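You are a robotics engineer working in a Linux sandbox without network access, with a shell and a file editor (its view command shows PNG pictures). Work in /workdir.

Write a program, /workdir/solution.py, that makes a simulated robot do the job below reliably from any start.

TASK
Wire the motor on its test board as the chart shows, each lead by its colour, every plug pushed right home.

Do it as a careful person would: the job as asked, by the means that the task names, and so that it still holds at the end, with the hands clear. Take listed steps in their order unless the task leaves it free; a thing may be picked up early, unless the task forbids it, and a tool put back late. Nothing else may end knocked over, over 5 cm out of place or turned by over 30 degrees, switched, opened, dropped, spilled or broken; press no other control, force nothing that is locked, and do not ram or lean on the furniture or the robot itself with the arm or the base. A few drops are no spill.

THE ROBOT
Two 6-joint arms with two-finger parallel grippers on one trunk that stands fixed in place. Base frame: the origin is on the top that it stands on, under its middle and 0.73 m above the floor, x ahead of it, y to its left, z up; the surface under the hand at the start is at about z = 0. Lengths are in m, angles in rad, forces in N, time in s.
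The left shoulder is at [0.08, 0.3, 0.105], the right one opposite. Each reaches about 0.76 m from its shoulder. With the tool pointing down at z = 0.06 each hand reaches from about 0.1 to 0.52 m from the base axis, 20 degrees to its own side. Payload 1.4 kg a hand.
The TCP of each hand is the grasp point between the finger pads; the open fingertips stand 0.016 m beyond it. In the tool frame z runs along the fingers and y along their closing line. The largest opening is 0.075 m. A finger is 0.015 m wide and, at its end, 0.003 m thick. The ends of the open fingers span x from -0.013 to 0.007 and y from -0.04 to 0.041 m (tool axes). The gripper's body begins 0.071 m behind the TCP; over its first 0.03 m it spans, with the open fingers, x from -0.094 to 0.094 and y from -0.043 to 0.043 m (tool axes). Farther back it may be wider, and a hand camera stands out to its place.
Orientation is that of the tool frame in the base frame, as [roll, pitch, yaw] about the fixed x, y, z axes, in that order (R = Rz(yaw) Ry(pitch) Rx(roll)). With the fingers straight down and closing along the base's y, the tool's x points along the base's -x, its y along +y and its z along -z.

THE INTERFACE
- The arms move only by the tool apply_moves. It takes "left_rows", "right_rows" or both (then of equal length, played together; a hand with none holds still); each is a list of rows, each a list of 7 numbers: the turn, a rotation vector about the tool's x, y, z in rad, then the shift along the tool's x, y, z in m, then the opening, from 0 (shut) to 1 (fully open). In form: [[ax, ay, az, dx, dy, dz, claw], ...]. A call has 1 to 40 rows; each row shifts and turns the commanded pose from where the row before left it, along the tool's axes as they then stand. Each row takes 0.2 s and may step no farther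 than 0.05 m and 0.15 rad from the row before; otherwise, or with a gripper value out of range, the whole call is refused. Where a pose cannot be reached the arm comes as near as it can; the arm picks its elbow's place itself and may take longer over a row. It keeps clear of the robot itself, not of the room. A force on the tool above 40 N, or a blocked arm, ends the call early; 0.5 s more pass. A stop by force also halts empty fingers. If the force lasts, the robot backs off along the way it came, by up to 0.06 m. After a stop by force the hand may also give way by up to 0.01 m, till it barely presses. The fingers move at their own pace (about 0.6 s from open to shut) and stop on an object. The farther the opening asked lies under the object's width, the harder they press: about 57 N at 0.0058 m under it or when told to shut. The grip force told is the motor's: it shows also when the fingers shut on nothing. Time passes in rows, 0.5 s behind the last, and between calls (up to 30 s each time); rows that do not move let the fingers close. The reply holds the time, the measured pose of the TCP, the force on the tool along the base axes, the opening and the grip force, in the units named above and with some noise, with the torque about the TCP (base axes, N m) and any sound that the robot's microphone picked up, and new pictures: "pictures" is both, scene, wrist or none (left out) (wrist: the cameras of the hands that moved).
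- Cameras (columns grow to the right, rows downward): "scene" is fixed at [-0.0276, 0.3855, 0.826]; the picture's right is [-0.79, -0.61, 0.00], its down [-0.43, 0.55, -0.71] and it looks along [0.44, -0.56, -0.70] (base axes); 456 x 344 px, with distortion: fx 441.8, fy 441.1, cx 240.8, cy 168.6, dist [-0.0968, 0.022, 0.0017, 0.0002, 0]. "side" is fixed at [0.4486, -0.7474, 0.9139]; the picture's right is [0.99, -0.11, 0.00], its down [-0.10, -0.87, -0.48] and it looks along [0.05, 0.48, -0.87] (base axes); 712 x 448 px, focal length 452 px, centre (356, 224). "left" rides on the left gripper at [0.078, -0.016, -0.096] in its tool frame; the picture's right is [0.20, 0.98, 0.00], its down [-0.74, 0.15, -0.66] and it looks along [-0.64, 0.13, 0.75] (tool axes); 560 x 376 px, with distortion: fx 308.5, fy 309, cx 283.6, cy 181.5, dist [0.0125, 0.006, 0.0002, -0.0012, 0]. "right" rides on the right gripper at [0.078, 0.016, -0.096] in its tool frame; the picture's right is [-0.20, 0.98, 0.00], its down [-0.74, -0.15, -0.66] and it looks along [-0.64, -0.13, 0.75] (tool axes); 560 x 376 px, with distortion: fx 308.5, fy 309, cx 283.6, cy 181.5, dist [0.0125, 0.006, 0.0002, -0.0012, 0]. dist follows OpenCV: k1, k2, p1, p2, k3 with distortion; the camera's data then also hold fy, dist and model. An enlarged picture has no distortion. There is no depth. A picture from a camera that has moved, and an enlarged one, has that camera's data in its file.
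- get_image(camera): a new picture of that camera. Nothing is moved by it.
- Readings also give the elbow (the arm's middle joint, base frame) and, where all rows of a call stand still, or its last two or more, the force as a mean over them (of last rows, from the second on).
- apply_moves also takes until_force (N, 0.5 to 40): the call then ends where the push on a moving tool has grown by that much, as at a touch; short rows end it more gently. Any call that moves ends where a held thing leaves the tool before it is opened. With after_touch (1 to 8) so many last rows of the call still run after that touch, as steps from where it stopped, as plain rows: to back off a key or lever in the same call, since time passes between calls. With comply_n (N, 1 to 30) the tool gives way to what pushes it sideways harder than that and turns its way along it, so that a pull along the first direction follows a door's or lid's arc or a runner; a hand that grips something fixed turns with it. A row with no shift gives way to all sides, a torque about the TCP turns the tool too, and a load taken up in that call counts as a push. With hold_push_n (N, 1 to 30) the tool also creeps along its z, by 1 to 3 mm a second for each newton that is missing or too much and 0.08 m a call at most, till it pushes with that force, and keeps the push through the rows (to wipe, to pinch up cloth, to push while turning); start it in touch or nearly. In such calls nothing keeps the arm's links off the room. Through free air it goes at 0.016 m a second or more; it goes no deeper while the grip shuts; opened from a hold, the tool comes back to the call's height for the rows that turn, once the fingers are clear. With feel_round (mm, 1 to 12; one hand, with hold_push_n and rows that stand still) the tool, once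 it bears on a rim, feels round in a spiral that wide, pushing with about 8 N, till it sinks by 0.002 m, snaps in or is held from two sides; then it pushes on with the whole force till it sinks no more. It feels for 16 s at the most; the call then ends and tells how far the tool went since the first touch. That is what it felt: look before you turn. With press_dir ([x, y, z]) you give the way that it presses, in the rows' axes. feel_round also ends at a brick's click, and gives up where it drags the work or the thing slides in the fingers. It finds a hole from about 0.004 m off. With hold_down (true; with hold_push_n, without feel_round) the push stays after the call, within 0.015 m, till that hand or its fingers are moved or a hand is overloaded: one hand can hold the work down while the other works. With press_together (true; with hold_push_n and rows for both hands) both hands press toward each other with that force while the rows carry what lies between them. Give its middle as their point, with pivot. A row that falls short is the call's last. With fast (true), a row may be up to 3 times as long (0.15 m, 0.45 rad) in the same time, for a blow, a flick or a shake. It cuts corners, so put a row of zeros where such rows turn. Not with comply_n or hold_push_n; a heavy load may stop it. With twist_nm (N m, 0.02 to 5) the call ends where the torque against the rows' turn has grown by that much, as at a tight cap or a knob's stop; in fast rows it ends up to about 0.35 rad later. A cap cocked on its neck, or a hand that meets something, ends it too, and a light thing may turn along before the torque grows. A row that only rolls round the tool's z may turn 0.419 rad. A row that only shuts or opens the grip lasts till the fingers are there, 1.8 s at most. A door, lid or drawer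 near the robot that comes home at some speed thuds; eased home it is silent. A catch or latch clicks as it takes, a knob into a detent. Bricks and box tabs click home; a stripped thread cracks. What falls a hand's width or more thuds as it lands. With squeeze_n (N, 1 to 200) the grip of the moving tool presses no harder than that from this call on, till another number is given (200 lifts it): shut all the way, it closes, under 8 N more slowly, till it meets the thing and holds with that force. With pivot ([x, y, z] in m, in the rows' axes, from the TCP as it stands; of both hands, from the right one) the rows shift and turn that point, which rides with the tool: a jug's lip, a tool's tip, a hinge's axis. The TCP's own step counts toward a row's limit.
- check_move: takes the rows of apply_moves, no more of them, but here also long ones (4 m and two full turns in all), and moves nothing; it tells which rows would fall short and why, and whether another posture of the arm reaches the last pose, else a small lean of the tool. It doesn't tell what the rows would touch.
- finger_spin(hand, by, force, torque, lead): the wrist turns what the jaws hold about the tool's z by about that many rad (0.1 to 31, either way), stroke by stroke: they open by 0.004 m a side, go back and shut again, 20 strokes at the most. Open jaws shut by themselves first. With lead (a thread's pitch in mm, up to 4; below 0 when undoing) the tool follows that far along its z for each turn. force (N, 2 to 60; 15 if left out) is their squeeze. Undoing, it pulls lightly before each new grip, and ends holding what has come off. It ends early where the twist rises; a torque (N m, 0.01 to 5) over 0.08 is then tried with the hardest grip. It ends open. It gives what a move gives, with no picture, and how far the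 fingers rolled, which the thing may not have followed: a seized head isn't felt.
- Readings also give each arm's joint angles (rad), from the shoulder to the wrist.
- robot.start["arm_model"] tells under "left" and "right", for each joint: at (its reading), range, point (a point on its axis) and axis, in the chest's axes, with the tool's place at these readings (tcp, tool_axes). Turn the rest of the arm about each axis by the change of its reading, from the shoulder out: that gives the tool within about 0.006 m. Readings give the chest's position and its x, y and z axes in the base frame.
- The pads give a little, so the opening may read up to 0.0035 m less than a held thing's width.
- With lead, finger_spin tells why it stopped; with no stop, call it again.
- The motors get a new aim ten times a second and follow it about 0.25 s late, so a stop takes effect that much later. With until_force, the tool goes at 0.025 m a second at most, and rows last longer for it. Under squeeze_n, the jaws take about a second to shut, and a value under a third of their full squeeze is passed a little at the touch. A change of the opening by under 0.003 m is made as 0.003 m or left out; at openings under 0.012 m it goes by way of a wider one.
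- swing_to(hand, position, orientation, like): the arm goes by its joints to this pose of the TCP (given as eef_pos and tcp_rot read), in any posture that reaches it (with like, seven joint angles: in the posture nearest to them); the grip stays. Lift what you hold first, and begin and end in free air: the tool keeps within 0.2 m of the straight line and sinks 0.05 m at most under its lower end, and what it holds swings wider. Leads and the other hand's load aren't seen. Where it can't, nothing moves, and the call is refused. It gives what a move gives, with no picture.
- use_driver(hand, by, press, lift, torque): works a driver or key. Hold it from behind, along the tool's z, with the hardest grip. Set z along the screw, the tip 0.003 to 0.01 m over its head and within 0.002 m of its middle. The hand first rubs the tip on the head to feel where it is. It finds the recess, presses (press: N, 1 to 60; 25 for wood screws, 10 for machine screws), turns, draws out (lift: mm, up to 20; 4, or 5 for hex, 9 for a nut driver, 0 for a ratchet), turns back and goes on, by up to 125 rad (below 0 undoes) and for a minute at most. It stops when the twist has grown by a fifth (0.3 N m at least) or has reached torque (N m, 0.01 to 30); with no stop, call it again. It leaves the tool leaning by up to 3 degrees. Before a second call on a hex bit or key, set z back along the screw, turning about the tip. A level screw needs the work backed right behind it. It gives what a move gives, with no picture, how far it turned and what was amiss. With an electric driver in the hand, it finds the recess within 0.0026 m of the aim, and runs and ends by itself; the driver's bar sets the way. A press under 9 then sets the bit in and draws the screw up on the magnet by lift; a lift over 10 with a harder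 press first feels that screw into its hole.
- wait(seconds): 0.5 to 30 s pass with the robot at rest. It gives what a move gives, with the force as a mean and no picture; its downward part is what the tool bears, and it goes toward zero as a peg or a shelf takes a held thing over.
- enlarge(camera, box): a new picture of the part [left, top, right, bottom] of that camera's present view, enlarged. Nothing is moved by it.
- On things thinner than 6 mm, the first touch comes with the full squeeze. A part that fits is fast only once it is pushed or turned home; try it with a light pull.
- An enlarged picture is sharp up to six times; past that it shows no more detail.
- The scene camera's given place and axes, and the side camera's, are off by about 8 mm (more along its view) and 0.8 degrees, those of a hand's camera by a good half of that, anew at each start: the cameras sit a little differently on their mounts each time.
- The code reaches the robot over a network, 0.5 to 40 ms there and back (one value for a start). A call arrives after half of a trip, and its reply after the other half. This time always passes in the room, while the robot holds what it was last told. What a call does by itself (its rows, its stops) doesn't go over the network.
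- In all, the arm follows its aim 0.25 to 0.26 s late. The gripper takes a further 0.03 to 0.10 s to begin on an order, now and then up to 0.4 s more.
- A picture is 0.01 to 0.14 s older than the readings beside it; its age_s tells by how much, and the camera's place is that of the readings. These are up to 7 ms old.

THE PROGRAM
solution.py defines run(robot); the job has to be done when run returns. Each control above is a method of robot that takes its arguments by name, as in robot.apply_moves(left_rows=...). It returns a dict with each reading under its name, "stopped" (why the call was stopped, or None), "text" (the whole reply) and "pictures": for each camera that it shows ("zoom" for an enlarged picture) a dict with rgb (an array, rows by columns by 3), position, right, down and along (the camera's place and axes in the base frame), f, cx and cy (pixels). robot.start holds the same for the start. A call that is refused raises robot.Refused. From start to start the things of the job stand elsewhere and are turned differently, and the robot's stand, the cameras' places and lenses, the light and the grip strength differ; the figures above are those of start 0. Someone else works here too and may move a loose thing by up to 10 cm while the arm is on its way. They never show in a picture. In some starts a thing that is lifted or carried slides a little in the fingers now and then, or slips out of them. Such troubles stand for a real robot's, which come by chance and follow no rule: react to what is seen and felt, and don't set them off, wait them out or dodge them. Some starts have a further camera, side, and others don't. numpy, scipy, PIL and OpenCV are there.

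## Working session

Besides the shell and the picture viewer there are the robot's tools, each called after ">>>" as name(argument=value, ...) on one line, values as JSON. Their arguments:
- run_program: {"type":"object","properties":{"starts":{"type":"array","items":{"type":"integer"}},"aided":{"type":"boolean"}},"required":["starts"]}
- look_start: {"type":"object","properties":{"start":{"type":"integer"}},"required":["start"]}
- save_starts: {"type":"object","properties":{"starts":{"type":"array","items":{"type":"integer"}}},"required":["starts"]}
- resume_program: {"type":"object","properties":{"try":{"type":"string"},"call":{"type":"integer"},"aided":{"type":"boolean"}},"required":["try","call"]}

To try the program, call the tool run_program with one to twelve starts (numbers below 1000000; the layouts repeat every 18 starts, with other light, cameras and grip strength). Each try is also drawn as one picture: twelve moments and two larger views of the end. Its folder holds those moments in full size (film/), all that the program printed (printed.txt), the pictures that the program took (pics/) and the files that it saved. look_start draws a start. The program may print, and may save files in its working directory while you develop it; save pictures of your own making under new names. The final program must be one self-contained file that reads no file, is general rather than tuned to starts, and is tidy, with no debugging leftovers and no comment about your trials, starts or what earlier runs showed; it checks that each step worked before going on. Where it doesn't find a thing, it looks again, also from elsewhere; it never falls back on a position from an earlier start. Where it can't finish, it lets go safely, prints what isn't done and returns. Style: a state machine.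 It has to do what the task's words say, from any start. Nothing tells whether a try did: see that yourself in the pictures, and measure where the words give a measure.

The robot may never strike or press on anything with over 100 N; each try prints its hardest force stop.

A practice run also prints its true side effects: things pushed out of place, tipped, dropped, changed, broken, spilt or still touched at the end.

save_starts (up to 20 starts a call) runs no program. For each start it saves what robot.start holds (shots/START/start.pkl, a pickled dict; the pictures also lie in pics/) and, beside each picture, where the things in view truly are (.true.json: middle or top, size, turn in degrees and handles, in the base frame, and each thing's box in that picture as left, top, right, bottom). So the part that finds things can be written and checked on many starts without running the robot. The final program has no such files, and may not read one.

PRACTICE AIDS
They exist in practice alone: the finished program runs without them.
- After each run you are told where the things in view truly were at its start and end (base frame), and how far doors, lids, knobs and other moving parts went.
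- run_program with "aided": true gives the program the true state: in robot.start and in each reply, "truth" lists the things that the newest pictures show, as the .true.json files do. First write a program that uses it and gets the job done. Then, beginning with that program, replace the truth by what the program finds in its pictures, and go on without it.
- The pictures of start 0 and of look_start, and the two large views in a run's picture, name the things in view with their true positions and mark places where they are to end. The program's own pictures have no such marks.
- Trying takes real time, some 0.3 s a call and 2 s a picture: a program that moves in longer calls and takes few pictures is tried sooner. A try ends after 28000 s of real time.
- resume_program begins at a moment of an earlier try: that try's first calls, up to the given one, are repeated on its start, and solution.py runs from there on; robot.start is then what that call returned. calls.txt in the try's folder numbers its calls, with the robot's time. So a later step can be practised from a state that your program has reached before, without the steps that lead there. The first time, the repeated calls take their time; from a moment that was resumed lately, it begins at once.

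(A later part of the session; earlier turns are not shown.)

```bash
cd /workdir; sed -n 255,585p s/i_job.py
```

```text
        if not self.grips():
            raise Trouble('the plug is gone from the fingers')
        return self.arm.look(IN_HAND, .1)

    def measure_held(self, *views):
        """Find the plug between the fingers; the views since it last moved there count together."""
        mount = self.arm.mount
        plug = find_held(views, mount, self.colour, self.held, rad(np.arange(-15, 26, 5)))
        P('  held', plug.tip * 1000, deg([grip_angle(plug), plug.axis[1]]), round(plug.score, 2)); keep('held', self, held=(plug.tip, plug.axis), before=(self.held.tip, self.held.axis), views=[slim(v) for v in views[:-1]])  #D
        joint = self.held_views and find_held([*self.held_views[:2], *views], mount, self.colour, self.held, [])
        if joint: P('  joint', joint.tip * 1000, deg([grip_angle(joint), joint.axis[1]]), round(joint.score, 2))  #D
        if joint and joint.score > plug.score - .08:
            plug, self.held_views = joint, [*self.held_views, *views]
        else:
            self.held_views = list(views)
        if plug.score < np.interp(grip_angle(plug), rad([0, 15]), [.5, .6]):
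            raise Trouble('the plug in the hand is not seen')
        self.hold(plug)

    def board_here(self, least=.9):
        """The board's pose as the hand's camera has it now, and how much of each socket's rim is seen."""
        view = self.arm.look()
        CB, _, rims = fit_edges(view, inv(view.T) @ self.B, .004)
        if (rims > .6).sum() < 2:
            moved = match_discs(view, inv(view.T) @ self.B, .02)
            if moved is not None:
                CB, _, rims = max((CB, _, rims), fit_edges(view, moved, .004), key=lambda fit: fit[2].sum())
        keep('board', self, CB=CB)  #D
        if rims[rims > .25].sum() < least:
            raise Trouble('the sockets are not seen')
        P('  board', (ap(view.T @ CB, [*SOCKETS[self.socket or 'E'], TOP]) - self.hole(self.socket or 'E')) * 1000, deg(logr((view.T @ CB @ inv(self.B))[:3, :3])), ' '.join(f'{r * 10:.0f}' for r in rims))  #D
        return view.T @ CB, dict(zip(SOCKETS, rims))

    def standing_out(self, board, name):
        """How far the plug in a socket stands out of it; None if that is not to be seen from here."""
        home = Plug(ap(board, [*SOCKETS[name], TOP - PIN_LENGTH]), -board[:3, 2])
        at = ap(inv(self.arm.T), home.at(MIDDLE))
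        if not self.arm.sees(at):
            return None
        out, score = fit_standing(self.arm.look(at), self.seated[name], home)
        P('  out', name, round(out * 1000, 1), round(score, 2)); keep('seated', self, home=(home.tip, home.axis), fit=(home.at(out), home.axis), name=name)  #D
        return out if score > .45 else None

    # ---- the states: getting ready
    def find_board(self):
        """Find the board in a fixed camera's picture, and calibrate the nearer arm on it."""
        camera = self.cameras[self.setbacks % len(self.cameras)]
        B = search_board(View(self.robot.get_image(camera=camera)['pictures'][camera]))
        if B is None:
            raise Trouble('the board is not seen')
        self.B, self.worker = B, min(self.arms, key=lambda arm: np.linalg.norm(arm.base - B[:3, 3]))
        self.use(self.worker)
        return self.read_chart

    def read_chart(self):
        """Find the chart in the pictures taken so far, and look at it till its lines are plain."""
        self.C, views = search_chart(self.views, self.B), []
        for _ in range(6):
            face = self.C @ CHART_FACE
            drawing = ap(face, grid(-.18, .19, .08, .25, .04, .01).reshape(-1, 3))
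            self.face(Sight(drawing, board_solids(self.B), .36, 0, face[:3, 2]))
            views.append(self.arm.look())
            self.C = search_chart(self.views + views, self.B)
            self.wiring = read_chart(views[-3:], self.C) or read_chart(self.views + views, self.C)
            P('chart', 0, ap(self.C, [0, .0965, 0]), deg(bearing(self.C[:, 0])), self.wiring, read_chart(views, self.C) is not None)  #D
            REC.append(dict(tag='chart', views=[slim(v) for v in views], B=self.B))  #D
            if self.wiring:
                self.setbacks = 0
                return self.choose
        raise Trouble('the chart is not read')

    def locate(self):
        """See whether the board still stands where it did."""
        self.shaken = False
        self.use(self.worker)
        for slack in (.025, .05, .08):
            self.face(Sight(ap(self.B, HOLES), self.screens(), .3))
            view = self.arm.look()
            guesses = [inv(view.T) @ self.B, match_discs(view, inv(view.T) @ self.B, slack)]
            CB, _, rims = max((fit_edges(view, CB, .01) for CB in guesses if CB is not None), key=lambda fit: fit[2].sum())
            B = view.T @ CB
            P('  located', (B - self.B)[:3, 3] * 1000, round(deg(bearing((inv(self.B) @ B)[:, 0])), 1), ' '.join(f'{r * 10:.0f}' for r in rims))  #D
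            if (rims > .6).sum() >= 4:
                if np.abs(ap(B, HOLES) - ap(self.B, HOLES))[:, :2].max() > .008:
                    self.B = flat(*B[:2, 3], bearing(B[:, 0]))
                break
        return self.choose

    def take_up(self, colour, socket):
        if socket != self.socket:
            self.setbacks, self.eyes, self.failed = 0, [], []
        self.colour, self.socket = colour, socket
        fast = [name for name in self.seated if self.seated[name] == colour and name != socket]
        self.anchor = self.hole(fast[0]) + .04 * UP if fast else None

    def choose(self):
        """Take up the next thing to be done. A lead that has had many attempts waits for the others, unless it is half done."""
        if self.shaken:
            return self.locate
        for name, colour in self.seated.items():
            if name not in self.wiring[colour] and self.tries[colour] < ROUND * ROUNDS:
                self.tries[colour] += 1
                self.take_up(colour, name)
                return self.move_over
            if name in self.proud and self.presses[name] < 3:
                self.presses[name] += 1
                self.take_up(colour, name)
                return self.reseat
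        todo = [(colour, name) for colour in self.leads() for name in self.ends(colour)
                if name not in self.seated and self.tries[colour] < ROUND * ROUNDS - 1]
        if not todo:
            return self.inspect
        self.take_up(*min(todo, key=lambda item: (item[0] not in self.seated.values(), self.tries[item[0]] // ROUND)))
        self.tries[self.colour] += 1
        return self.seek

    # ---- the states: fetching a plug
    def seek(self):
        """Look for a loose plug of the lead, each time where it is the most likely to lie and has not been looked for."""
        self.use(self.worker)
        spots = ap(self.B, grid(-.45, .55, -.3, .3, .025, .12).reshape(-1, 3))
        spots = spots if self.anchor is None else spots[np.linalg.norm((spots - self.anchor)[:, :2], axis=1) < LEAD_REACH + .06]
        sight = Sight(cast(spots, -UP + 0 * spots, np.array(board_solids(self.B))) + .01 * UP, self.screens(), .27)
        for plug in self.loose[self.colour]:
            sight.weights += 40 * np.exp(-(np.linalg.norm(sight.spots - plug.at(MIDDLE), axis=1) / .08) ** 2)
        doubtful = []
        for _ in range(12):
            seen = self.face(sight) and self.survey()
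            sight.weights *= 1 - ramp(sight.quality(self.arm, self.arm.T), 0, .4) * .9
            if seen and seen[0].score < SURE and all(np.linalg.norm(seen[0].tip - plug.tip) > .02 for plug in doubtful):
                seen = self.face(Sight(seen[0].at(np.array([0, .03, .06])) + .004 * UP, self.screens(), .18)) and self.survey()
                doubtful += seen[:1] if seen else []
            if seen and seen[0].score > SURE:
                return self.plan
        if not doubtful:
            raise Trouble(f'no loose {self.colour} plug is seen')
        self.loose[self.colour] = [max(doubtful, key=lambda plug: plug.score)]
        return self.plan

    def beside(self, plug):
        """How far it is from the place where a plug is gripped to the nearest other loose plug's axis, and which way."""
        def moved(other):
            return np.linalg.norm((other.at(MIDDLE) - plug.at(MIDDLE))[:2])

        own = min((other for other in self.loose[self.colour] if moved(other) < .025), key=moved, default=plug)
        others = [other.at(np.linspace(0, .055, 23)) for plugs in self.loose.values() for other in plugs if other is not own]
        step = min((np.reshape(others, (-1, 3)) - own.at(GRIP_BACK)) * [1, 1, 0], key=np.linalg.norm, default=np.ones(3))
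        return np.linalg.norm(step), unit(step)

    def plan(self):
        """Settle which plug is taken, by which arm and how."""
        options = []
        for arm in (self.worker, self.other()):
            for plug in self.loose[self.colour]:
                grasp, cost = plan_grasp(arm, plug, self.solids(arm=arm), self.failed)
                cost += np.interp(self.beside(plug)[0], [.012, .028], [40, 0]) + np.interp(plug.score, [1.2, 1.5], [60, 0])
                options += [(cost + 110 * (arm is not self.worker), arm, plug, grasp)] if grasp else []
            if any(option[0] < 130 for option in options):
                break
        if all(option[0] > 320 for option in options):
            raise Trouble(f'the {self.colour} plug is out of reach')
        _, arm, self.plug, self.grasp = min(options, key=lambda option: option[0])
        P('  plan', arm.hand, ap(inv(self.B), self.plug.at(MIDDLE)), round(deg(bearing(self.B[:3, :3].T @ self.plug.axis))), round(self.plug.score, 2), self.grasp.way, deg([self.grasp.skew, self.grasp.roll, self.grasp.tilt]), round(_))  #D
        self.use(arm)
        return self.approach

    def approach(self):
        """Go over the plug, till a look from there finds it where it was thought to be."""
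        arm = self.arm
        for _ in range(3):
            T = self.grasp.pose(self.plug)
            arm.gap = OPEN_TO_LOOK
            stops = (arm.lean(shifted(T, -back * T[:3, 2])) for back in (.065, .045, .03))
            self.travel(next((q for q in stops if q is not None), None))
            plug = self.refine(.13)
            grasp = plug and plan_grasp(arm, plug, self.solids(), self.failed, self.grasp)[0]
            if not grasp:
                break
            self.plug, self.grasp = plug, grasp
            change = inv(T) @ grasp.pose(plug)
            if np.linalg.norm(change[:3, 3]) < .02 and np.linalg.norm(logr(change[:3, :3])) < rad(25):
                return self.pick
        raise Trouble('the plug is not where it was')

    def pick(self):
        """Grip the lying plug. A finger is aimed between it and a close neighbour, which it may nudge aside."""
        arm, grasp = self.arm, self.grasp
        T = grasp.pose(self.plug)
        arm.follow(arm.line(shifted(T, -.028 * T[:3, 2])), pace=.6, rest=3)
        plug = self.refine(.015)
        plug = plug if plug and plug.axis @ self.plug.axis > .7 else self.plug
        T, (apart, toward) = grasp.pose(plug), self.beside(plug)
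        arm.gap, across = grasp.gap - np.clip(.031 - apart, 0, .008), unit(T[:3, 1] * [1, 1, 0])
        T = shifted(T, -across * (across @ toward) * np.interp(apart, [.012, .023], [.0055, 0]))
        arm.settle(shifted(T, -.014 * T[:3, 2]), GRIP_POINT, .0015, upright=.5)
        arm.follow(arm.line(shifted(T, -.002 * UP), step=.005), push=-2 * UP, pace=.3)
        P('  gap', round(arm.gap, 3), arm.miss(T, GRIP_POINT, 0)[:3] * 1000, round(apart, 3), round((arm.lowest() - plug.at(GRIP_BACK)[2]) * 1000, 1))  #D
        self.failed.append(T)
        if arm.lowest() > plug.at(GRIP_BACK)[2]:
            arm.grip(arm.gap + .02)
            self.shift(.035 * UP)
            raise Trouble('the fingers do not get down to the plug')
        arm.grip(0)
        lying = plug.moved(inv(arm.T))
        P('  grip', arm.span, lying.at(GRIP_BACK) * 1000, round(deg(grip_angle(lying))))  #D
        self.shift(.035 * UP)
        film(self); arm.look(np.array([0, 0, .01]), .12); keep('picked', self)  #D
        if not self.grips():
            raise Trouble('the grip missed the plug')
        self.hold(held_plug(grip_angle(lying), np.clip((lying.tip - GRIP_POINT) @ lying.axis, .03, .044)))
        self.plug, self.upright, self.landed, self.failed, self.misses = plug, False, None, [], 0
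        others = [other for other in self.loose[self.colour] if np.linalg.norm(other.tip - plug.tip) > .01]
        self.loose[self.colour] = others[:self.anchor is None]
        return self.rear if grasp.square and grasp.way > 0 and arm is self.worker else self.lay

    def side(self, at):
        """The end of the board, as the sign of its x, that a place is nearer to."""
        return np.sign(ap(inv(self.B), at)[0])

    def landing(self, hole):
        """Where to set a hanging plug down, so that it trails to a free place in good reach; a new one each time."""
        self.loose[self.colour] = []
        spots, base = ap(self.B, [self.landed, 1, 1] * grid(.3, .39, -.18, .11, .02, 0).reshape(-1, 3)), self.arm.base
        clutter, lines = self.clutter(), unit(spots - hole)
        ends = hole + TRAILING * lines
        cost = np.maximum(np.linalg.norm(spots - base, axis=1) - .48, 0)
        cost += 3 * np.maximum(.24 - np.linalg.norm(ends - base, axis=1), 0)
        cost += 5 * np.maximum(.125 - distances(np.array([solid(self.B, MAINS, TOP)]), ends), 0)
        cost += .04 * (lines * unit(ends - base)).sum(1)
        cost += sum(.15 * np.exp(-(np.linalg.norm(ends - old, axis=1) / .05) ** 2) for old in self.paid_out[self.colour])
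        return spots[(cost - np.minimum(distances(clutter, spots), .1) / 2 - np.minimum(distances(clutter, ends), .08)).argmin()]

    def hoist(self):
        """Lift the lead till it hangs free of the others, and pay it out on the bare table beyond one end of the board."""
        arm, hole = self.arm, self.hole(self.socket) * [1, 1, 0]
        for height in (.15, .3, .42, HOIST):
            self.travel(self.over(self.plug.at(.09), height), pace=.5, rest=0)
        arm.send([], rest=6)
        film(self)  #D
        spot = self.landing(hole)
        line = unit(spot - hole)
        self.travel(self.over(spot, HOIST), pace=.4, rest=5)
        for along, height in ((0, .4), (0, .33), (.05, .29), (.12, .24), (.17, .18)):
            self.travel(self.over(spot - along * line, height), pace=.4, rest=0)
        self.plug = Plug(hole + (TRAILING + MIDDLE) * line, line)
        self.loose[self.colour] = [self.plug]
        self.paid_out[self.colour].append(self.plug.at(MIDDLE))
        P('  spot', ap(inv(self.B), spot)); film(self)  #D
        return self.hover if self.upright else self.rear

    def handy(self, plug, solids):
        """Whether the working arm has room for a square grip on a plug that comes to rest about like this one."""
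        arm, middle = self.worker, plug.at(MIDDLE)
        axes = (heading(bearing(plug.axis) + turn) for turn in rad([0, -20, 20]))
        way = (arm.reach(GRASPS[0].pose(Plug(middle + MIDDLE * axis, axis)), .08) for axis in axes)
        return all(q is not None and arm.room(q, solids, OPEN_TO_LOOK, -.02, False) > .008
                   and arm.hand_room(q, OPEN_TO_LOOK) > BASE_BERTH for q in way)

    def lay(self):
        """Put the plug down where the working arm can take it well."""
        arm, clutter, way, options = self.arm, self.clutter(), np.sign(grip_angle(self.held)), []
        home = ap(self.B, [.25 * self.side(arm.T[:3, 3]), -.02, 0]) if self.anchor is None else self.anchor
        solids = self.solids(arm=self.worker)
        for at in ap(self.B, grid(-.33, .34, -.24, .1, .03, BODY_RADIUS).reshape(-1, 3)):
            free = distances(clutter, at[None])[0]
            cost = np.linalg.norm(at - home) + 3 * max(.075 - free, 0) + max(ap(inv(self.B), at)[1], 0)
            cost += np.interp(np.linalg.norm(at - self.worker.base), [.15, .27, .38, .6], [.3, 0, 0, .3])
            cost += .3 * np.linalg.norm(at - arm.T[:3, 3])
            if free < .015 or self.anchor is not None and np.linalg.norm(at - self.anchor) > LEAD_REACH - .03:
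                continue
            for turn in rad([0, -30, 30, -60, 60, -80, 80]):
                axis = heading(bearing(self.worker.base - at) + turn)
                plug = Plug(at + MIDDLE * axis, axis)
                bent = 0 if self.anchor is None else abs(wrap(bearing(axis) - bearing(at - self.anchor)))
                options.append((cost + .03 * abs(turn) + .08 * bent + .25 * (not self.handy(plug, solids)), plug))
        for _, plug in sorted(options, key=lambda option: option[0]):
            for tilt in sorted(range(0, 36, 5), key=lambda tilt: abs(grip_angle(self.held) - way * np.pi / 2 - rad(tilt))):
                pitch = grip_angle(self.held) - way * np.pi / 2 - rad(tilt)
                height = .002 + abs(np.sin(pitch)) * (GRIP_BACK if way * pitch < 0 else .018)
                T = shifted(Grasp(way, 0, 0, tilt).pose(plug), height * UP)
                q = arm.reach(T)
                if q is not None and arm.room(q, self.solids(), OPEN_TO_PASS, -.02, False) > .005:
                    self.swing_over(T[:3, 3])
                    self.travel(arm.lean(shifted(T, .04 * UP)), pace=.6, rest=0)
                    arm.follow(arm.line(T), pace=.4)
                    self.loose[self.colour].insert(0, plug)
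                    self.let_go()
                    P('  laid', ap(inv(self.B), plug.at(MIDDLE)), tilt); film(self)  #D
                    return self.choose
        raise Trouble('no place to lay the plug')

    def rear(self):
        """Turn the plug between the lightly shut fingers, with its tip against the wall of a block."""
        arm, held = self.arm, self.held
        best, hold = self.best_hold(self.socket)
        angle = np.clip(grip_angle(hold), rad(16) if self.spares() else -1, WORK_ANGLE) if best is arm else WORK_ANGLE
        angle -= rad(3) * (self.anchor is not None)
        rearing = plan_rearing(arm, held, angle, self.B, self.solids(), self.cables(), self.anchor)
        if not rearing:
            return self.lay
        if self.anchor is None and self.landed is None and self.side(rearing.spot) != self.side(arm.T[:3, 3]):
            self.landed = self.side(rearing.spot)
            return self.hoist
        lean, tilt, toward = rearing.lean, rearing.tilt, rearing.toward
        P('  site', ap(inv(self.B), rearing.spot), round(deg(bearing(self.B[:3, :3].T @ toward))), deg([lean, tilt]))  #D
        T = rearing.pose(lean, tilt)
        self.swing_over(rearing.spot)
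        self.travel(arm.lean(shifted(T, .03 * UP - .016 * toward)), floor=.01, pace=.7, rest=0)
        arm.follow(arm.line(shifted(T, .002 * UP - .01 * toward)), pace=.5)
        if arm.settle(shifted(T, -.01 * toward), held.tip, .002, tries=3) > .02:
            raise Trouble('the hand is held back')
        arm.follow(arm.line(T, step=.004), push=2.5 * toward, point=held.tip, pace=.3)
        rearing.spot = rearing.spot - toward * (arm.miss(T, GRIP_POINT, 0)[:3] @ toward)
        P('  wall', (arm.miss(T, GRIP_POINT, 0)[:3] @ np.c_[toward, UP] * 1000).round(1)); arm.look(IN_HAND, .12); keep('wall', self)  #D
        arm.grip(0, 1)
        push = 3.3
        trace = []  #D
        for _ in range(14):
            if lean < rad(45):
                tilt += np.clip(rearing.last_tilt - tilt, -rad(7), rad(7))
            aim = arm.lean(rearing.pose(max(lean - rad(12), UPRIGHT_ANGLE), tilt), GRIP_POINT)
            if aim is None:
                break
            arm.follow([aim], push=push * toward, point=GRIP_POINT, pace=.3)
            before, lean = lean, np.arcsin(np.clip((rearing.spot - ap(arm.T, GRIP_POINT)) @ toward / rearing.length, -1, 1))
            trace.append(f'{push:.1f}:{deg(lean):.0f}+{deg(np.arcsin(arm.T[:3, 2] @ -toward)):.0f}/{(ap(arm.T, GRIP_POINT)[2] - rearing.length * np.cos(lean)) * 1000:.0f}')  #D
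            if lean + tilt < angle + rad(4):
                break
            push = np.clip(push + np.interp(before - lean, rad([2, 6, 14]), [.7, 0, -1.]), 1.5, 3 / np.cos(min(lean, rad(65))))
        P('  arc', *trace)  #D
        arm.grip(0)
```

```bash
cd /workdir; cat s/e_arm.py
```

```text
# ----------------------------------------------------------------- the arm
class Trouble(Exception):
    """A step did not work out."""


class Stopped(Trouble):
    """The robot ended a move early."""


BASE_RADIUS, BASE_TOP, BASE_BERTH = .06, .17, .035
FULL_GAP, FINGERTIP = .075, np.array([.0055, .0018, .016])
MASSES = np.array([1.1, .7, .45, .37, .9])
SAG = np.array([0, .0014, .0015, .0047, .015, 0])
FRICTION = np.array([[-.004, -.018, -.014, -.011, -.013, -.011], [.005, .012, .01, .013, .013, .013]])
JERKINESS = np.array([.0012, .004, .003, .0025, .002, .002])
EASY_POSTURE = (-.2, .1, 1.1, 0, 0)
ROCKING = np.array([(0, 0, 0, np.cos(a), np.sin(a), 0) for a in np.arange(12) * np.pi / 3])
SUBSETS = np.array([[k >> j & 1 for j in range(6)] for k in range(1, 64)], bool)


def weight_torques(q):
    T, P, axes = chain(np.zeros(3), q)
    centres = np.array([(P[1] + P[2]) / 2, .3 * P[2] + .7 * P[3], (P[3] + P[4]) / 2, P[4], ap(T, [-.04, 0, -.11])])
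    borne = np.triu(np.ones((6, 5)), -1) * MASSES * 9.8
    levers = borne @ centres - borne.sum(1)[:, None] * P
    return axes[:, 1] * levers[:, 0] - axes[:, 0] * levers[:, 1]


def explore(ends, clear):
    """A way between two sets of joint angles, from two trees of `clear` steps that grow toward each other; or None."""
    def nearest(tree, q):
        return min(tree, key=lambda way: np.linalg.norm(way[-1] - q))

    rng, trees = np.random.default_rng(0), [[[q]] for q in ends]
    low = np.maximum(np.minimum(*ends) - .6, [*Q_LOW[:2], ELBOW_STRAIGHT, *Q_LOW[3:]])
    high = np.minimum(np.maximum(*ends) + .6, Q_HIGH)
    for k in range(1200):
        aim = rng.uniform(low + .1, high - .1)
        way = nearest(trees[k % 2], aim)
        q = way[-1] + unit(aim - way[-1]) * min(np.linalg.norm(aim - way[-1]), rng.uniform(.1, .5))
        if clear(way[-1], q):
            trees[k % 2].append([*way, q])
            back = nearest(trees[1 - k % 2], q)
            if clear(q, back[-1]):
                way = [*way, q, *back[::-1]][::1 - 2 * (k % 2)]
                for i in range(len(way)):
                    del way[i + 1:max((j for j in range(i + 2, len(way)) if clear(way[i], way[j])), default=0)]
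                return way
    return None


class Arm:
    """One arm. Its q and T are the true ones as far as calibration knows them; `read` and `aim` are the motors'."""

    def __init__(self, robot, hand):
        self.robot, self.hand = robot, hand
        self.base = np.array([.06, .3 if hand == 'left' else -.3, 0.])
        self.offset, self.sag, self.lag, self.spring = np.zeros(6), SAG, FRICTION.copy(), np.zeros(6)
        self.note(robot.start)
        self.lens = View(robot.start['pictures'][hand])
        self.given_mount = inv(self.read_pose) @ self.lens.T
        self.mount, self.aim, self.gap, self.load = self.given_mount, None, self.span, np.zeros((0, 4))
        self.screen(self.lens, .015, .006)

    def note(self, reply):
        self.reply = reply
        self.read_pose = frame(Rot.from_euler('xyz', reply[self.hand + '_tcp_rot']).as_matrix(), reply[self.hand + '_eef_pos'])
        self.read = solve(self.base, self.read_pose)[0]
        self.span = reply[self.hand + '_finger_gap']

    def error(self, q):
        return self.offset + self.sag * weight_torques(q)

    @property
    def q(self):
        return self.read + self.error(self.read + self.offset)

    @property
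    def T(self):
        return self.pose(self.q)

    def pose(self, q):
        return chain(self.base, q)[0]

    def reach(self, T, margin=.04):
        """Joint angles for a tool pose, or None."""
        q = solve(self.base, T)[0]
        motors = q - self.error(q) if q[2] > ELBOW_STRAIGHT else q + 9
        return q if min((motors - Q_LOW).min(), (Q_HIGH - motors).min()) > margin else None

    def lean(self, T, point=np.zeros(3)):
        """Joint angles that bring a point of the tool where T has it, leaning outward as little as need be."""
        at = ap(T, point)
        for tilt in rad(np.arange(0, 110, 3)):
            R = rotv(heading(bearing(at - self.base) - np.pi / 2) * tilt) @ T[:3, :3]
            q = self.reach(frame(R, at - R @ point))
            if q is not None and abs(wrap(q[0] - bearing(at - self.base))) < 1.2:
                return q
        return None

    @property
    def eye(self):
        return ap(self.T, self.mount[:3, 3])

    def lowest(self):
        """The height of the lowest corner of the fingertips."""
        corners = [(x, side * (self.span / 2 + FINGERTIP[1]), FINGERTIP[2]) for x in (-.008, .004) for side in (-1, 1)]
        return ap(self.T, corners)[:, 2].min()

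    def sees(self, at):
        return self.lens.holds(self.lens.project(ap(inv(self.mount), at)), -20)

    def look(self, at=None, width=.09):
        """A picture of the hand's camera, enlarged round the point `at` of the tool if one is given."""
        if at is None:
            view = View(self.robot.get_image(camera=self.hand)['pictures'][self.hand])
        else:
            if not self.sees(at):
                raise Trouble('what is to be looked at is out of sight')
            P = ap(inv(self.mount), at)
            half = self.lens.size / self.lens.size[0] * self.lens.f[0] * width / P[2] / 2
            half *= min(1, (self.lens.size / half).min() / 2)
            middle = np.clip(self.lens.project(P), half, self.lens.size - half)
            box = np.r_[middle - half, middle + half].astype(int).tolist()
            view = View(self.robot.enlarge(camera=self.hand, box=box)['pictures']['zoom'])
        view.T = self.T @ self.mount
        self.screen(view, self.span)
        return view

    def screen(self, view, gap, margin=0.):
        """Blank the hand in a picture of its own camera."""
        balls = np.r_[fingers(gap), PALM[:6]] + [0, 0, 0, margin]
        balls[:, :3] = ap(inv(self.mount), balls[:, :3])
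        view.hide([balls[:-6:2], balls[1:-6:2], balls[-6:]])

    # ---- motion
    def anchor(self):
        """Make the commanded pose the present one or, where that is refused, one a little way toward an easy posture."""
        self.aim, self.spring = self.read.copy(), np.zeros(6)
        for aim in self.read + np.outer([0, .03, .08, .2], np.r_[self.read[0], EASY_POSTURE] - self.read):
            T = self.pose(aim)
            angles = Rot.from_matrix(T[:3, :3]).as_euler('xyz')
            with suppress(self.robot.Refused):
                self.note(self.robot.swing_to(hand=self.hand, position=T[:3, 3].tolist(), orientation=angles.tolist()))
                self.aim = aim
                return
            P('  ANCHOR refused')  #D

    def send(self, aims, pace=1., rest=2, **options):
        """Command the motors through these joint angles."""
        if self.aim is None:
            self.anchor()
        rows, claw = [], float(np.clip(self.gap / FULL_GAP, 0, 1))
        for aim in np.clip(np.reshape(aims, (-1, 6)), Q_LOW + .002, Q_HIGH - .002):
            count = 1
            while True:
                poses = [self.pose(q) for q in np.linspace(self.aim, aim, count + 1)]
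                steps = np.array([[*logr(d[:3, :3]), *d[:3, 3], claw] for d in (inv(a) @ b for a, b in zip(poses, poses[1:]))])
                turn, shift = np.linalg.norm(steps[:, :6].reshape(-1, 2, 3), axis=2).max(0)
                excess = max(turn / .12, shift / .035) / pace
                if excess <= 1:
                    break
                count = max(count + 1, int(count * excess))
            rows, self.aim = rows + steps.tolist(), aim
        rows += [[0.] * 6 + [claw]] * rest
        heard, astray = '', False
        for i in range(0, len(rows), 40):
            call = {self.hand + '_rows': rows[i:i + 40]}
            try:
                astray |= len(aims) > 0 and 'fall short' in self.robot.check_move(**call)['text']
                if astray: P('  why', self.robot.check_move(**call)['text'][:200])  #D
                self.note(self.robot.apply_moves(**call, **options))
            except self.robot.Refused as why:
                self.aim = None
                raise Trouble(f'a move was refused: {why}')
            heard += self.reply['text']
            if self.reply['stopped']:
                self.aim = None
                raise Stopped(f'a move was stopped: {self.reply["stopped"]}')
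        if astray:
            P('  ASTRAY', self.robot.calls)  #D
            self.aim = None
        return heard

    def bend(self, q, point, force):
        """How far the motors' aim must lie ahead for a point of the tool to push with a force."""
        T, places, axes = chain(self.base, q)
        return np.cross(axes, ap(T, point) - places) @ force / STIFFNESS

    def follow(self, way, push=None, point=np.zeros(3), **options):
        """Go through joint angles, with each motor's aim ahead by as much as its friction holds it back.

        `push` gives for each of them a force that the arm's springs are to put on `point` of the tool."""
        if self.aim is None:
            self.anchor()
        start = at = self.read
        aims, lead, sense = [], self.aim - at - self.spring, np.zeros(6)
        lead = np.clip(lead, self.lag[0] - .015, self.lag[1] + .015)
        for q, force in zip(way, np.broadcast_to(np.zeros(3) if push is None else push, (len(way), 3))):
            step = q - self.error(q) - at
            sense = np.where(np.abs(step) > .001, np.sign(step), sense)
            ahead = np.where(sense > 0, self.lag[1], np.where(sense < 0, self.lag[0], lead))
            ahead = np.where((np.abs(step) < .015) & (sense * lead > sense * ahead), lead, ahead)
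            aims += [at + ahead + self.spring] * bool(np.abs(ahead - lead).max() > .01)
            self.spring = self.bend(q, point, force)
            at, lead = at + step, ahead
            aims.append(at + lead + self.spring)
        heard = self.send(aims, **options)
        if push is None and self.aim is not None:
            behind = self.aim - self.read
            if (behind < FRICTION[0] - .02).any() or (behind > FRICTION[1] + .02).any():
                self.aim = None
            else:
                behind = np.clip(behind, FRICTION - .012, FRICTION + .012)
                self.lag += .3 * (behind - self.lag) * [sense < 0, sense > 0] * (np.abs(self.read - start) > .01)
        return heard

    def push(self, point, force, rock=0.):
        """Put a force on a point of the tool that meets something firm, while the wrist rocks by an angle.

        A move that ends with the aim far ahead of the tool counts as blocked, so such a force is eased again at the end."""
        if self.aim is None:
            self.anchor()
        spring = self.bend(self.q, point, force)
        change, lead = spring - self.spring, np.clip(self.aim - self.read - self.spring, *self.lag)
        ahead = spring + self.sag * STIFFNESS * change + np.select([change < -.002, change > .002], self.lag, lead)
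        stretch = np.linalg.norm((self.pose(self.read + ahead) - self.pose(self.read))[:3, 3])
        kept = min((.045 if force[2] > 0 else .11) / stretch, 1)
        turns = rock * ROCKING if rock else np.zeros((6 if kept < 1 else 0, 6))
        self.spring = kept * spring
        return self.send(self.read + np.r_[ahead + turns, [kept * ahead]], pace=.5)

    def miss(self, T, point, lever):
        now = self.T
        return np.r_[ap(T, point) - ap(now, point), lever * logr(T[:3, :3] @ now[:3, :3].T)]

    def settle(self, T, point, within=.001, lever=.04, upright=1., tries=8):
        """Bring a point of the tool where T has it, by those joints that can be trusted with the step."""
        weights = np.array([1, 1, upright, 1, 1, 1])
        for _ in range(tries):
            miss = weights * self.miss(T, point, lever)
            if np.linalg.norm(miss) < within:
                break
            if np.linalg.norm(miss) > .05:
                raise Trouble('the hand is far from where it should be')
            now, places, axes = chain(self.base, self.q)
            J = weights[:, None] * np.r_[np.cross(axes, ap(now, point) - places).T, lever * axes.T]
            steps = np.linalg.pinv(J * SUBSETS[:, None], 1e-3) @ miss
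            risk = ((steps @ J.T - miss) ** 2).sum(1) + SUBSETS @ (JERKINESS ** 2 * (J ** 2).sum(0))
            self.follow([self.q + steps[risk.argmin()]], rest=1)
        return np.linalg.norm(weights * self.miss(T, point, lever))

    def line(self, T, point=np.zeros(3), step=.015):
        """Joint angles along the straight way of a point of the tool to the pose T, as far as it is in reach."""
        now = self.T
        a, b, turn = ap(now, point), ap(T, point), logr(T[:3, :3] @ now[:3, :3].T)
        way = [self.q]
        for t in np.linspace(0, 1, 2 + int(np.linalg.norm(b - a) / step + np.linalg.norm(turn) / .2))[1:]:
            R = rotv(t * turn) @ now[:3, :3]
            q = self.lean(frame(R, a + t * (b - a) - R @ point), point)
            if q is not None and np.abs(q - way[-1]).max() < .5:
                way.append(q)
        return way[1:]

    def grip(self, gap, force=200):
        self.gap = gap
        self.send([], rest=5, squeeze_n=force)

    # ---- keeping clear
    def balls(self, q, gap, laden=True):
        """Balls that stand for fingers, load, hand and links, and how many of them ride with the tool."""
        T, P, axes = chain(self.base, q)
        tool = np.r_[fingers(gap), self.load[:None if laden else 0], PALM, [(.087, self.mount[1, 3], -.106, .018)]]
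        elbow = P[2] + rotv(axes[2] * (q[1] + q[2])) @ UP * FORE[1]
        links = np.r_[[P[4] + .07 * axes[4], P[4], P[3]], np.linspace(P[3], elbow, 5)[1:], np.linspace(P[2], P[1], 4)[:2]]
        return np.r_[np.c_[ap(T, tool[:, :3]), tool[:, 3]], np.c_[links, np.full(len(links), .042)]], len(tool)

    def own_room(self, balls):
        """The least clearance of some balls from the arm's own base."""
        x, y, z = (balls[:, :3] - self.base).T
        return (np.hypot(np.maximum(np.hypot(x, y) - BASE_RADIUS, 0), np.maximum(z - BASE_TOP, 0)) - balls[:, 3]).min()

    def hand_room(self, q, gap):
        """The hand's clearance from the arm's own base, which the robot itself keeps it farther from than it must."""
        balls, count = self.balls(q, gap, False)
        return self.own_room(balls[:count])

    def room(self, q, solids, gap=None, floor=0., laden=True):
        """The least clearance of the arm from the solids, the table and its own base. Fingertips may come down to `floor`."""
        balls, count = self.balls(q, max(self.gap, self.span) if gap is None else gap, laden)
        above = balls[:, 2] - np.where(np.arange(len(balls)) < 8, floor, 0)
        return min((np.minimum(distances(solids, balls[:, :3]), above) - balls[:, 3]).min(), self.own_room(balls[:count]))

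    def route(self, goal, solids, margin=.015, floor=.01, leash=None):
        """A short way to the joint angles `goal` that keeps clear of the solids and within the `leash` (a place and a length)."""
        ends = [self.q, goal]
        least = [self.room(q, solids, floor=floor) - .003 for q in ends]
        spots = [self.pose(q)[:3, 3] for q in ends]
        slack = leash and max(leash[1], *np.linalg.norm(spots - leash[0], axis=1) + .015)

        def clear(a, b, widening):
            for t in np.random.default_rng(0).permutation(np.linspace(0, 1, 3 + int(np.abs(b - a).max() / .035))):
                q = a + t * (b - a)
                at = self.pose(q)[:3, 3]
                need = min(margin, *(room + widening * np.linalg.norm(at - spot) for room, spot in zip(least, spots)))
                if self.room(q, solids, floor=floor) < need or leash and np.linalg.norm(at - leash[0]) > slack:
                    return False
            return True

        def length(way):
            marks = np.array([ap(self.pose(q), [(0, 0, 0), (.08, 0, -.1), (-.04, 0, -.2)]) for q in way])
            return np.linalg.norm(np.diff(marks, axis=0), axis=2).sum()

        def exits(q, widening):
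            T = self.pose(q)
            home = unit((self.base - T[:3, 3]) * [1, 1, 0])
            stops = [self.lean(shifted(T, d * way)) for d in (.03, .07, .12, .18) for way in (UP, -T[:3, 2], UP + home)]
            stops += [self.lean(shifted(T, .1 * way + .05 * UP)) for way in (np.cross(UP, home), np.cross(home, UP), -home)]
            return [[]] + [[stop] for stop in stops if stop is not None and clear(q, stop, widening)]

        for widening in (.15, .02):
            if clear(*ends, widening):
                return [goal]
            first, last = (exits(q, widening) for q in ends)
            folded = [[(ends[0][0] + goal[0]) / 2, -.4, .35, 1.1, 0, (ends[0][5] + goal[5]) / 2]]
            ways = (np.array([ends[0], *a, *middle, *b, goal]) for a in first for b in last for middle in ([], folded))
            for way in sorted(ways, key=length):
                if all(clear(a, b, widening) for a, b in zip(way, way[1:])):
                    return list(way[1:])
        for widening in (.05, 0, -.05):
            way = explore(ends, partial(clear, widening=widening))
            if way:
                return way[1:]
        raise Trouble('no clear way')
```

```bash
cd /workdir; cat runs/063_start216/printed.txt; ls runs/063_start216 | head; ls -d runs/*start{0,18,36,54} 2>/dev/null; cat w/g2.py; cat w/f.py; cat w/mk.sh; cat w/o.py; cat w/mkr.py; cat w/rp.py; cat w/o2.py
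```

```text
Trouble in pick: the grip missed the plug
Trouble in pick: the grip missed the plug
Trouble in pick: a move was stopped: stopped in row 1 (right hand): the force on the tool passed its limit at 40 N (the readings are from after the stop); the commanded pose is now the measured one
Trouble in pick: the grip missed the plug
Trouble in plan: the green plug is out of reach
Trouble in pick: the grip missed the plug
Trouble in plan: the green plug is out of reach
Trouble in plan: the green plug is out of reach
Trouble in plan: the green plug is out of reach
Trouble in plan: the green plug is out of reach
Trouble in plan: the green plug is out of reach
Trouble in approach: the plug is not where it was
Trouble in plan: the green plug is out of reach
Trouble in plan: the green plug is out of reach
Trouble in plan: the green plug is out of reach
Trouble in approach: the plug is not where it was
Trouble in plan: the green plug is out of reach
Trouble in approach: the plug is not where it was
Trouble in approach: the plug is not where it was
Trouble in plan: the green plug is out of reach
Trouble in approach: the plug is not where it was
Trouble in plan: the green plug is out of reach
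Trouble in approach: the plug is not where it was
Not done: the green lead is not plugged into PE.
Not done: the green lead is not plugged into E.
calls.txt
film
film.png
pics
printed.txt
solution.py
runs/017_start0
runs/019_start0
runs/038_start0
runs/039_start0
runs/044_start18
runs/047_start18
runs/048_start18
runs/049_start36
runs/050_start0
runs/052_start54
runs/053_start54
import sys,glob,re
d=sorted(glob.glob(f'/workdir/runs/{sys.argv[1]}*'))[0];rg=list(zip(*[iter(map(int,sys.argv[2:]))]*2));c=0;last=''
for l in open(d+'/log.txt'):
    m=re.search(r' call (\d+)$',l)
    if m:c=int(m.group(1))
    if any(a<=c<=b for a,b in rg) and not re.match(r'  (ASTRAY)|choose|plan ',l):
        l=re.sub(r'(\.\d)\d+(?=[^\n]*\])',r'\1',l) if l.startswith('  lying') or l.startswith('  gap') else l
        l=re.sub(r' +',' ',l.rstrip())[:190]
        if l[:8]!=' why lef' or last[:8]!=l[:8]:print(l)
        last=l
# f.py run tag(s) cols scale [first [count]]
exec(open('/workdir/w/lib.py').read())
a=sys.argv;d=last() if a[1]=='-' else sorted(glob.glob(f'/workdir/runs/{a[1]}*'))[0];R=[r for r in load(d) if r['tag'] in a[2].split(',')]
sel=list(enumerate(R))
if len(a)>5:
    sel=[sel[int(i)] for i in a[5].split(',') if i] if ',' in a[5] else sel[int(a[5]):][:int(a[6]) if len(a)>6 else 99]
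ims=[]
for n,r in sel:
    if 'im' in r:ims.append(label(np.ascontiguousarray(r['im'][...,::-1]),r['text']));continue
    v=fat(r['v']);im=bgr(v.whole)
    for c,ps in r.get('loose',{}).items():
        for tip,ax,sc in ps:
            uv=v.pixels(np.array([tip,tip-.055*ax]));dots(im,uv[0],(0,255,255),2);dots(im,uv[1],(255,0,255),2);cv2.putText(im,f'{c[:2]}{sc:.1f}',tuple(uv[1].astype(int)),0,.45,(0,255,255),1)
    if 'held' in r:
        p=Plug(*r['held']).moved(inv(r['mount']));dots(im,v.project(plug_points(p.tip,p.axis,plug_edges()[0])),(0,255,255))
    if 'fit' in r:
        p=Plug(*r['fit']).moved(inv(v.T));dots(im,v.project(plug_points(p.tip,p.axis,plug_edges()[0])),(0,255,255))
    if r.get('CB') is not None:dots(im,v.project(ap(r['CB'],EDGE)),(255,0,255))
    ims.append(label(im,f"{n} {r['tag']} {r['socket']}"))
print(d,len(R));show(ims,int(a[3]),float(a[4]))
#!/bin/bash
cd /workdir; cat s/*.py w/dev.py "$@" > solution.py
STOP=25;LIMIT=2600
import sys
from lib import *
import re
run,call=sys.argv[1],int(sys.argv[2]);d='/workdir/runs/'+run
R=[r for r in load(d) if r['tag']=='board']
log=open(d+'/log.txt').read()
m=re.search(r'^cal (\w+) \d+ \S+ \w+ \[([^\]]*)\]',log,re.M);hand,off=m[1],list(map(float,m[2].split()))
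r=next(r for r in R if r['hand']==hand)
wiring=re.search(r"(\{'brown.*\})",log)[1]
open('/workdir/w/o2.py','w').write(f"HAND={hand!r};OFF=rad({off});MOUNT=np.array({r['mount'].tolist()});BB=np.array({r['B'].tolist()});CC=np.array({r['C'].tolist()});WIRING={wiring}\n")

def setup(robot):
    robot=Counted(robot)
    robot.start=dict(robot.start);robot.start['pictures']={c:robot.get_image(camera=c)['pictures'][c] for c in('left','right','scene')}
    job=Job(robot);job.B,job.C,job.wiring=BB,CC,WIRING;job.arm=job.worker=arm=job.arms[HAND=='right']
    arm.offset,arm.mount=OFF,MOUNT;job.calibrated=[arm]
    return job
def go(job,state,until):
    while state and state.__name__!=until:
        P(state.__name__,job.socket,'call',job.robot.calls)
        try:state=state()
        except Exception as why:
            P('TROUBLE',traceback.format_exc());return
_follow=Arm.follow
def run(robot):
    job=setup(robot)
    job.seated=dict(U1='brown',L='brown',U2='blue',N='blue',E='green',C2='green')
    def f(self,way,*a,**k):
        if 0 and len(way)==1 and np.abs(way[0]-self.q).max()>.3:
            q=self.q
            for t in(.33,.66):_follow(self,[q+t*(way[0]-q)],*a,**{**k,'rest':0});film(job,.25)
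        r=_follow(self,way,*a,**k)
        if job.socket in('E','PE') and sys._getframe(1).f_code.co_name in('travel','hover','shift'):film(job,.25)
        return r
    import sys
    Arm.follow=f
    go(job,job.choose,'seek')
    job.park();film(job,.25)
HAND='left';OFF=rad([-0.274, -0.124, -1.045, -3.136, -0.786, 0.03]);MOUNT=np.array([[0.20153056574555578, -0.7340233641666724, -0.6485330615533154, 0.08652545483082325], [0.9794385313456359, 0.1447660877078833, 0.14050958389112575, -0.01204523529448823], [-0.009251723395134078, -0.6635152452711196, 0.7481055573293292, -0.101035168658959], [0.0, 0.0, 0.0, 1.0]]);BB=np.array([[0.1010115031451253, 0.9948852578224096, 0.0, 0.26922747144038406], [-0.9948852578224096, 0.1010115031451253, 0.0, 0.16491070849074813], [0.0, 0.0, 1.0, 0.0], [0.0, 0.0, 0.0, 1.0]]);CC=np.array([[0.077107459190457, 0.9970227879728687, 0.0, 0.47005318960873593], [-0.9970227879728687, 0.077107459190457, 0.0, 0.14710534631623137], [0.0, 0.0, 1.0, 0.0], [0.0, 0.0, 0.0, 1.0]]);WIRING={'brown': ['U1', 'L'], 'blue': ['N', 'U2'], 'green': ['PE', 'E'], 'red': ['Z1', 'C1'], 'white': ['Z2', 'C2']}
```

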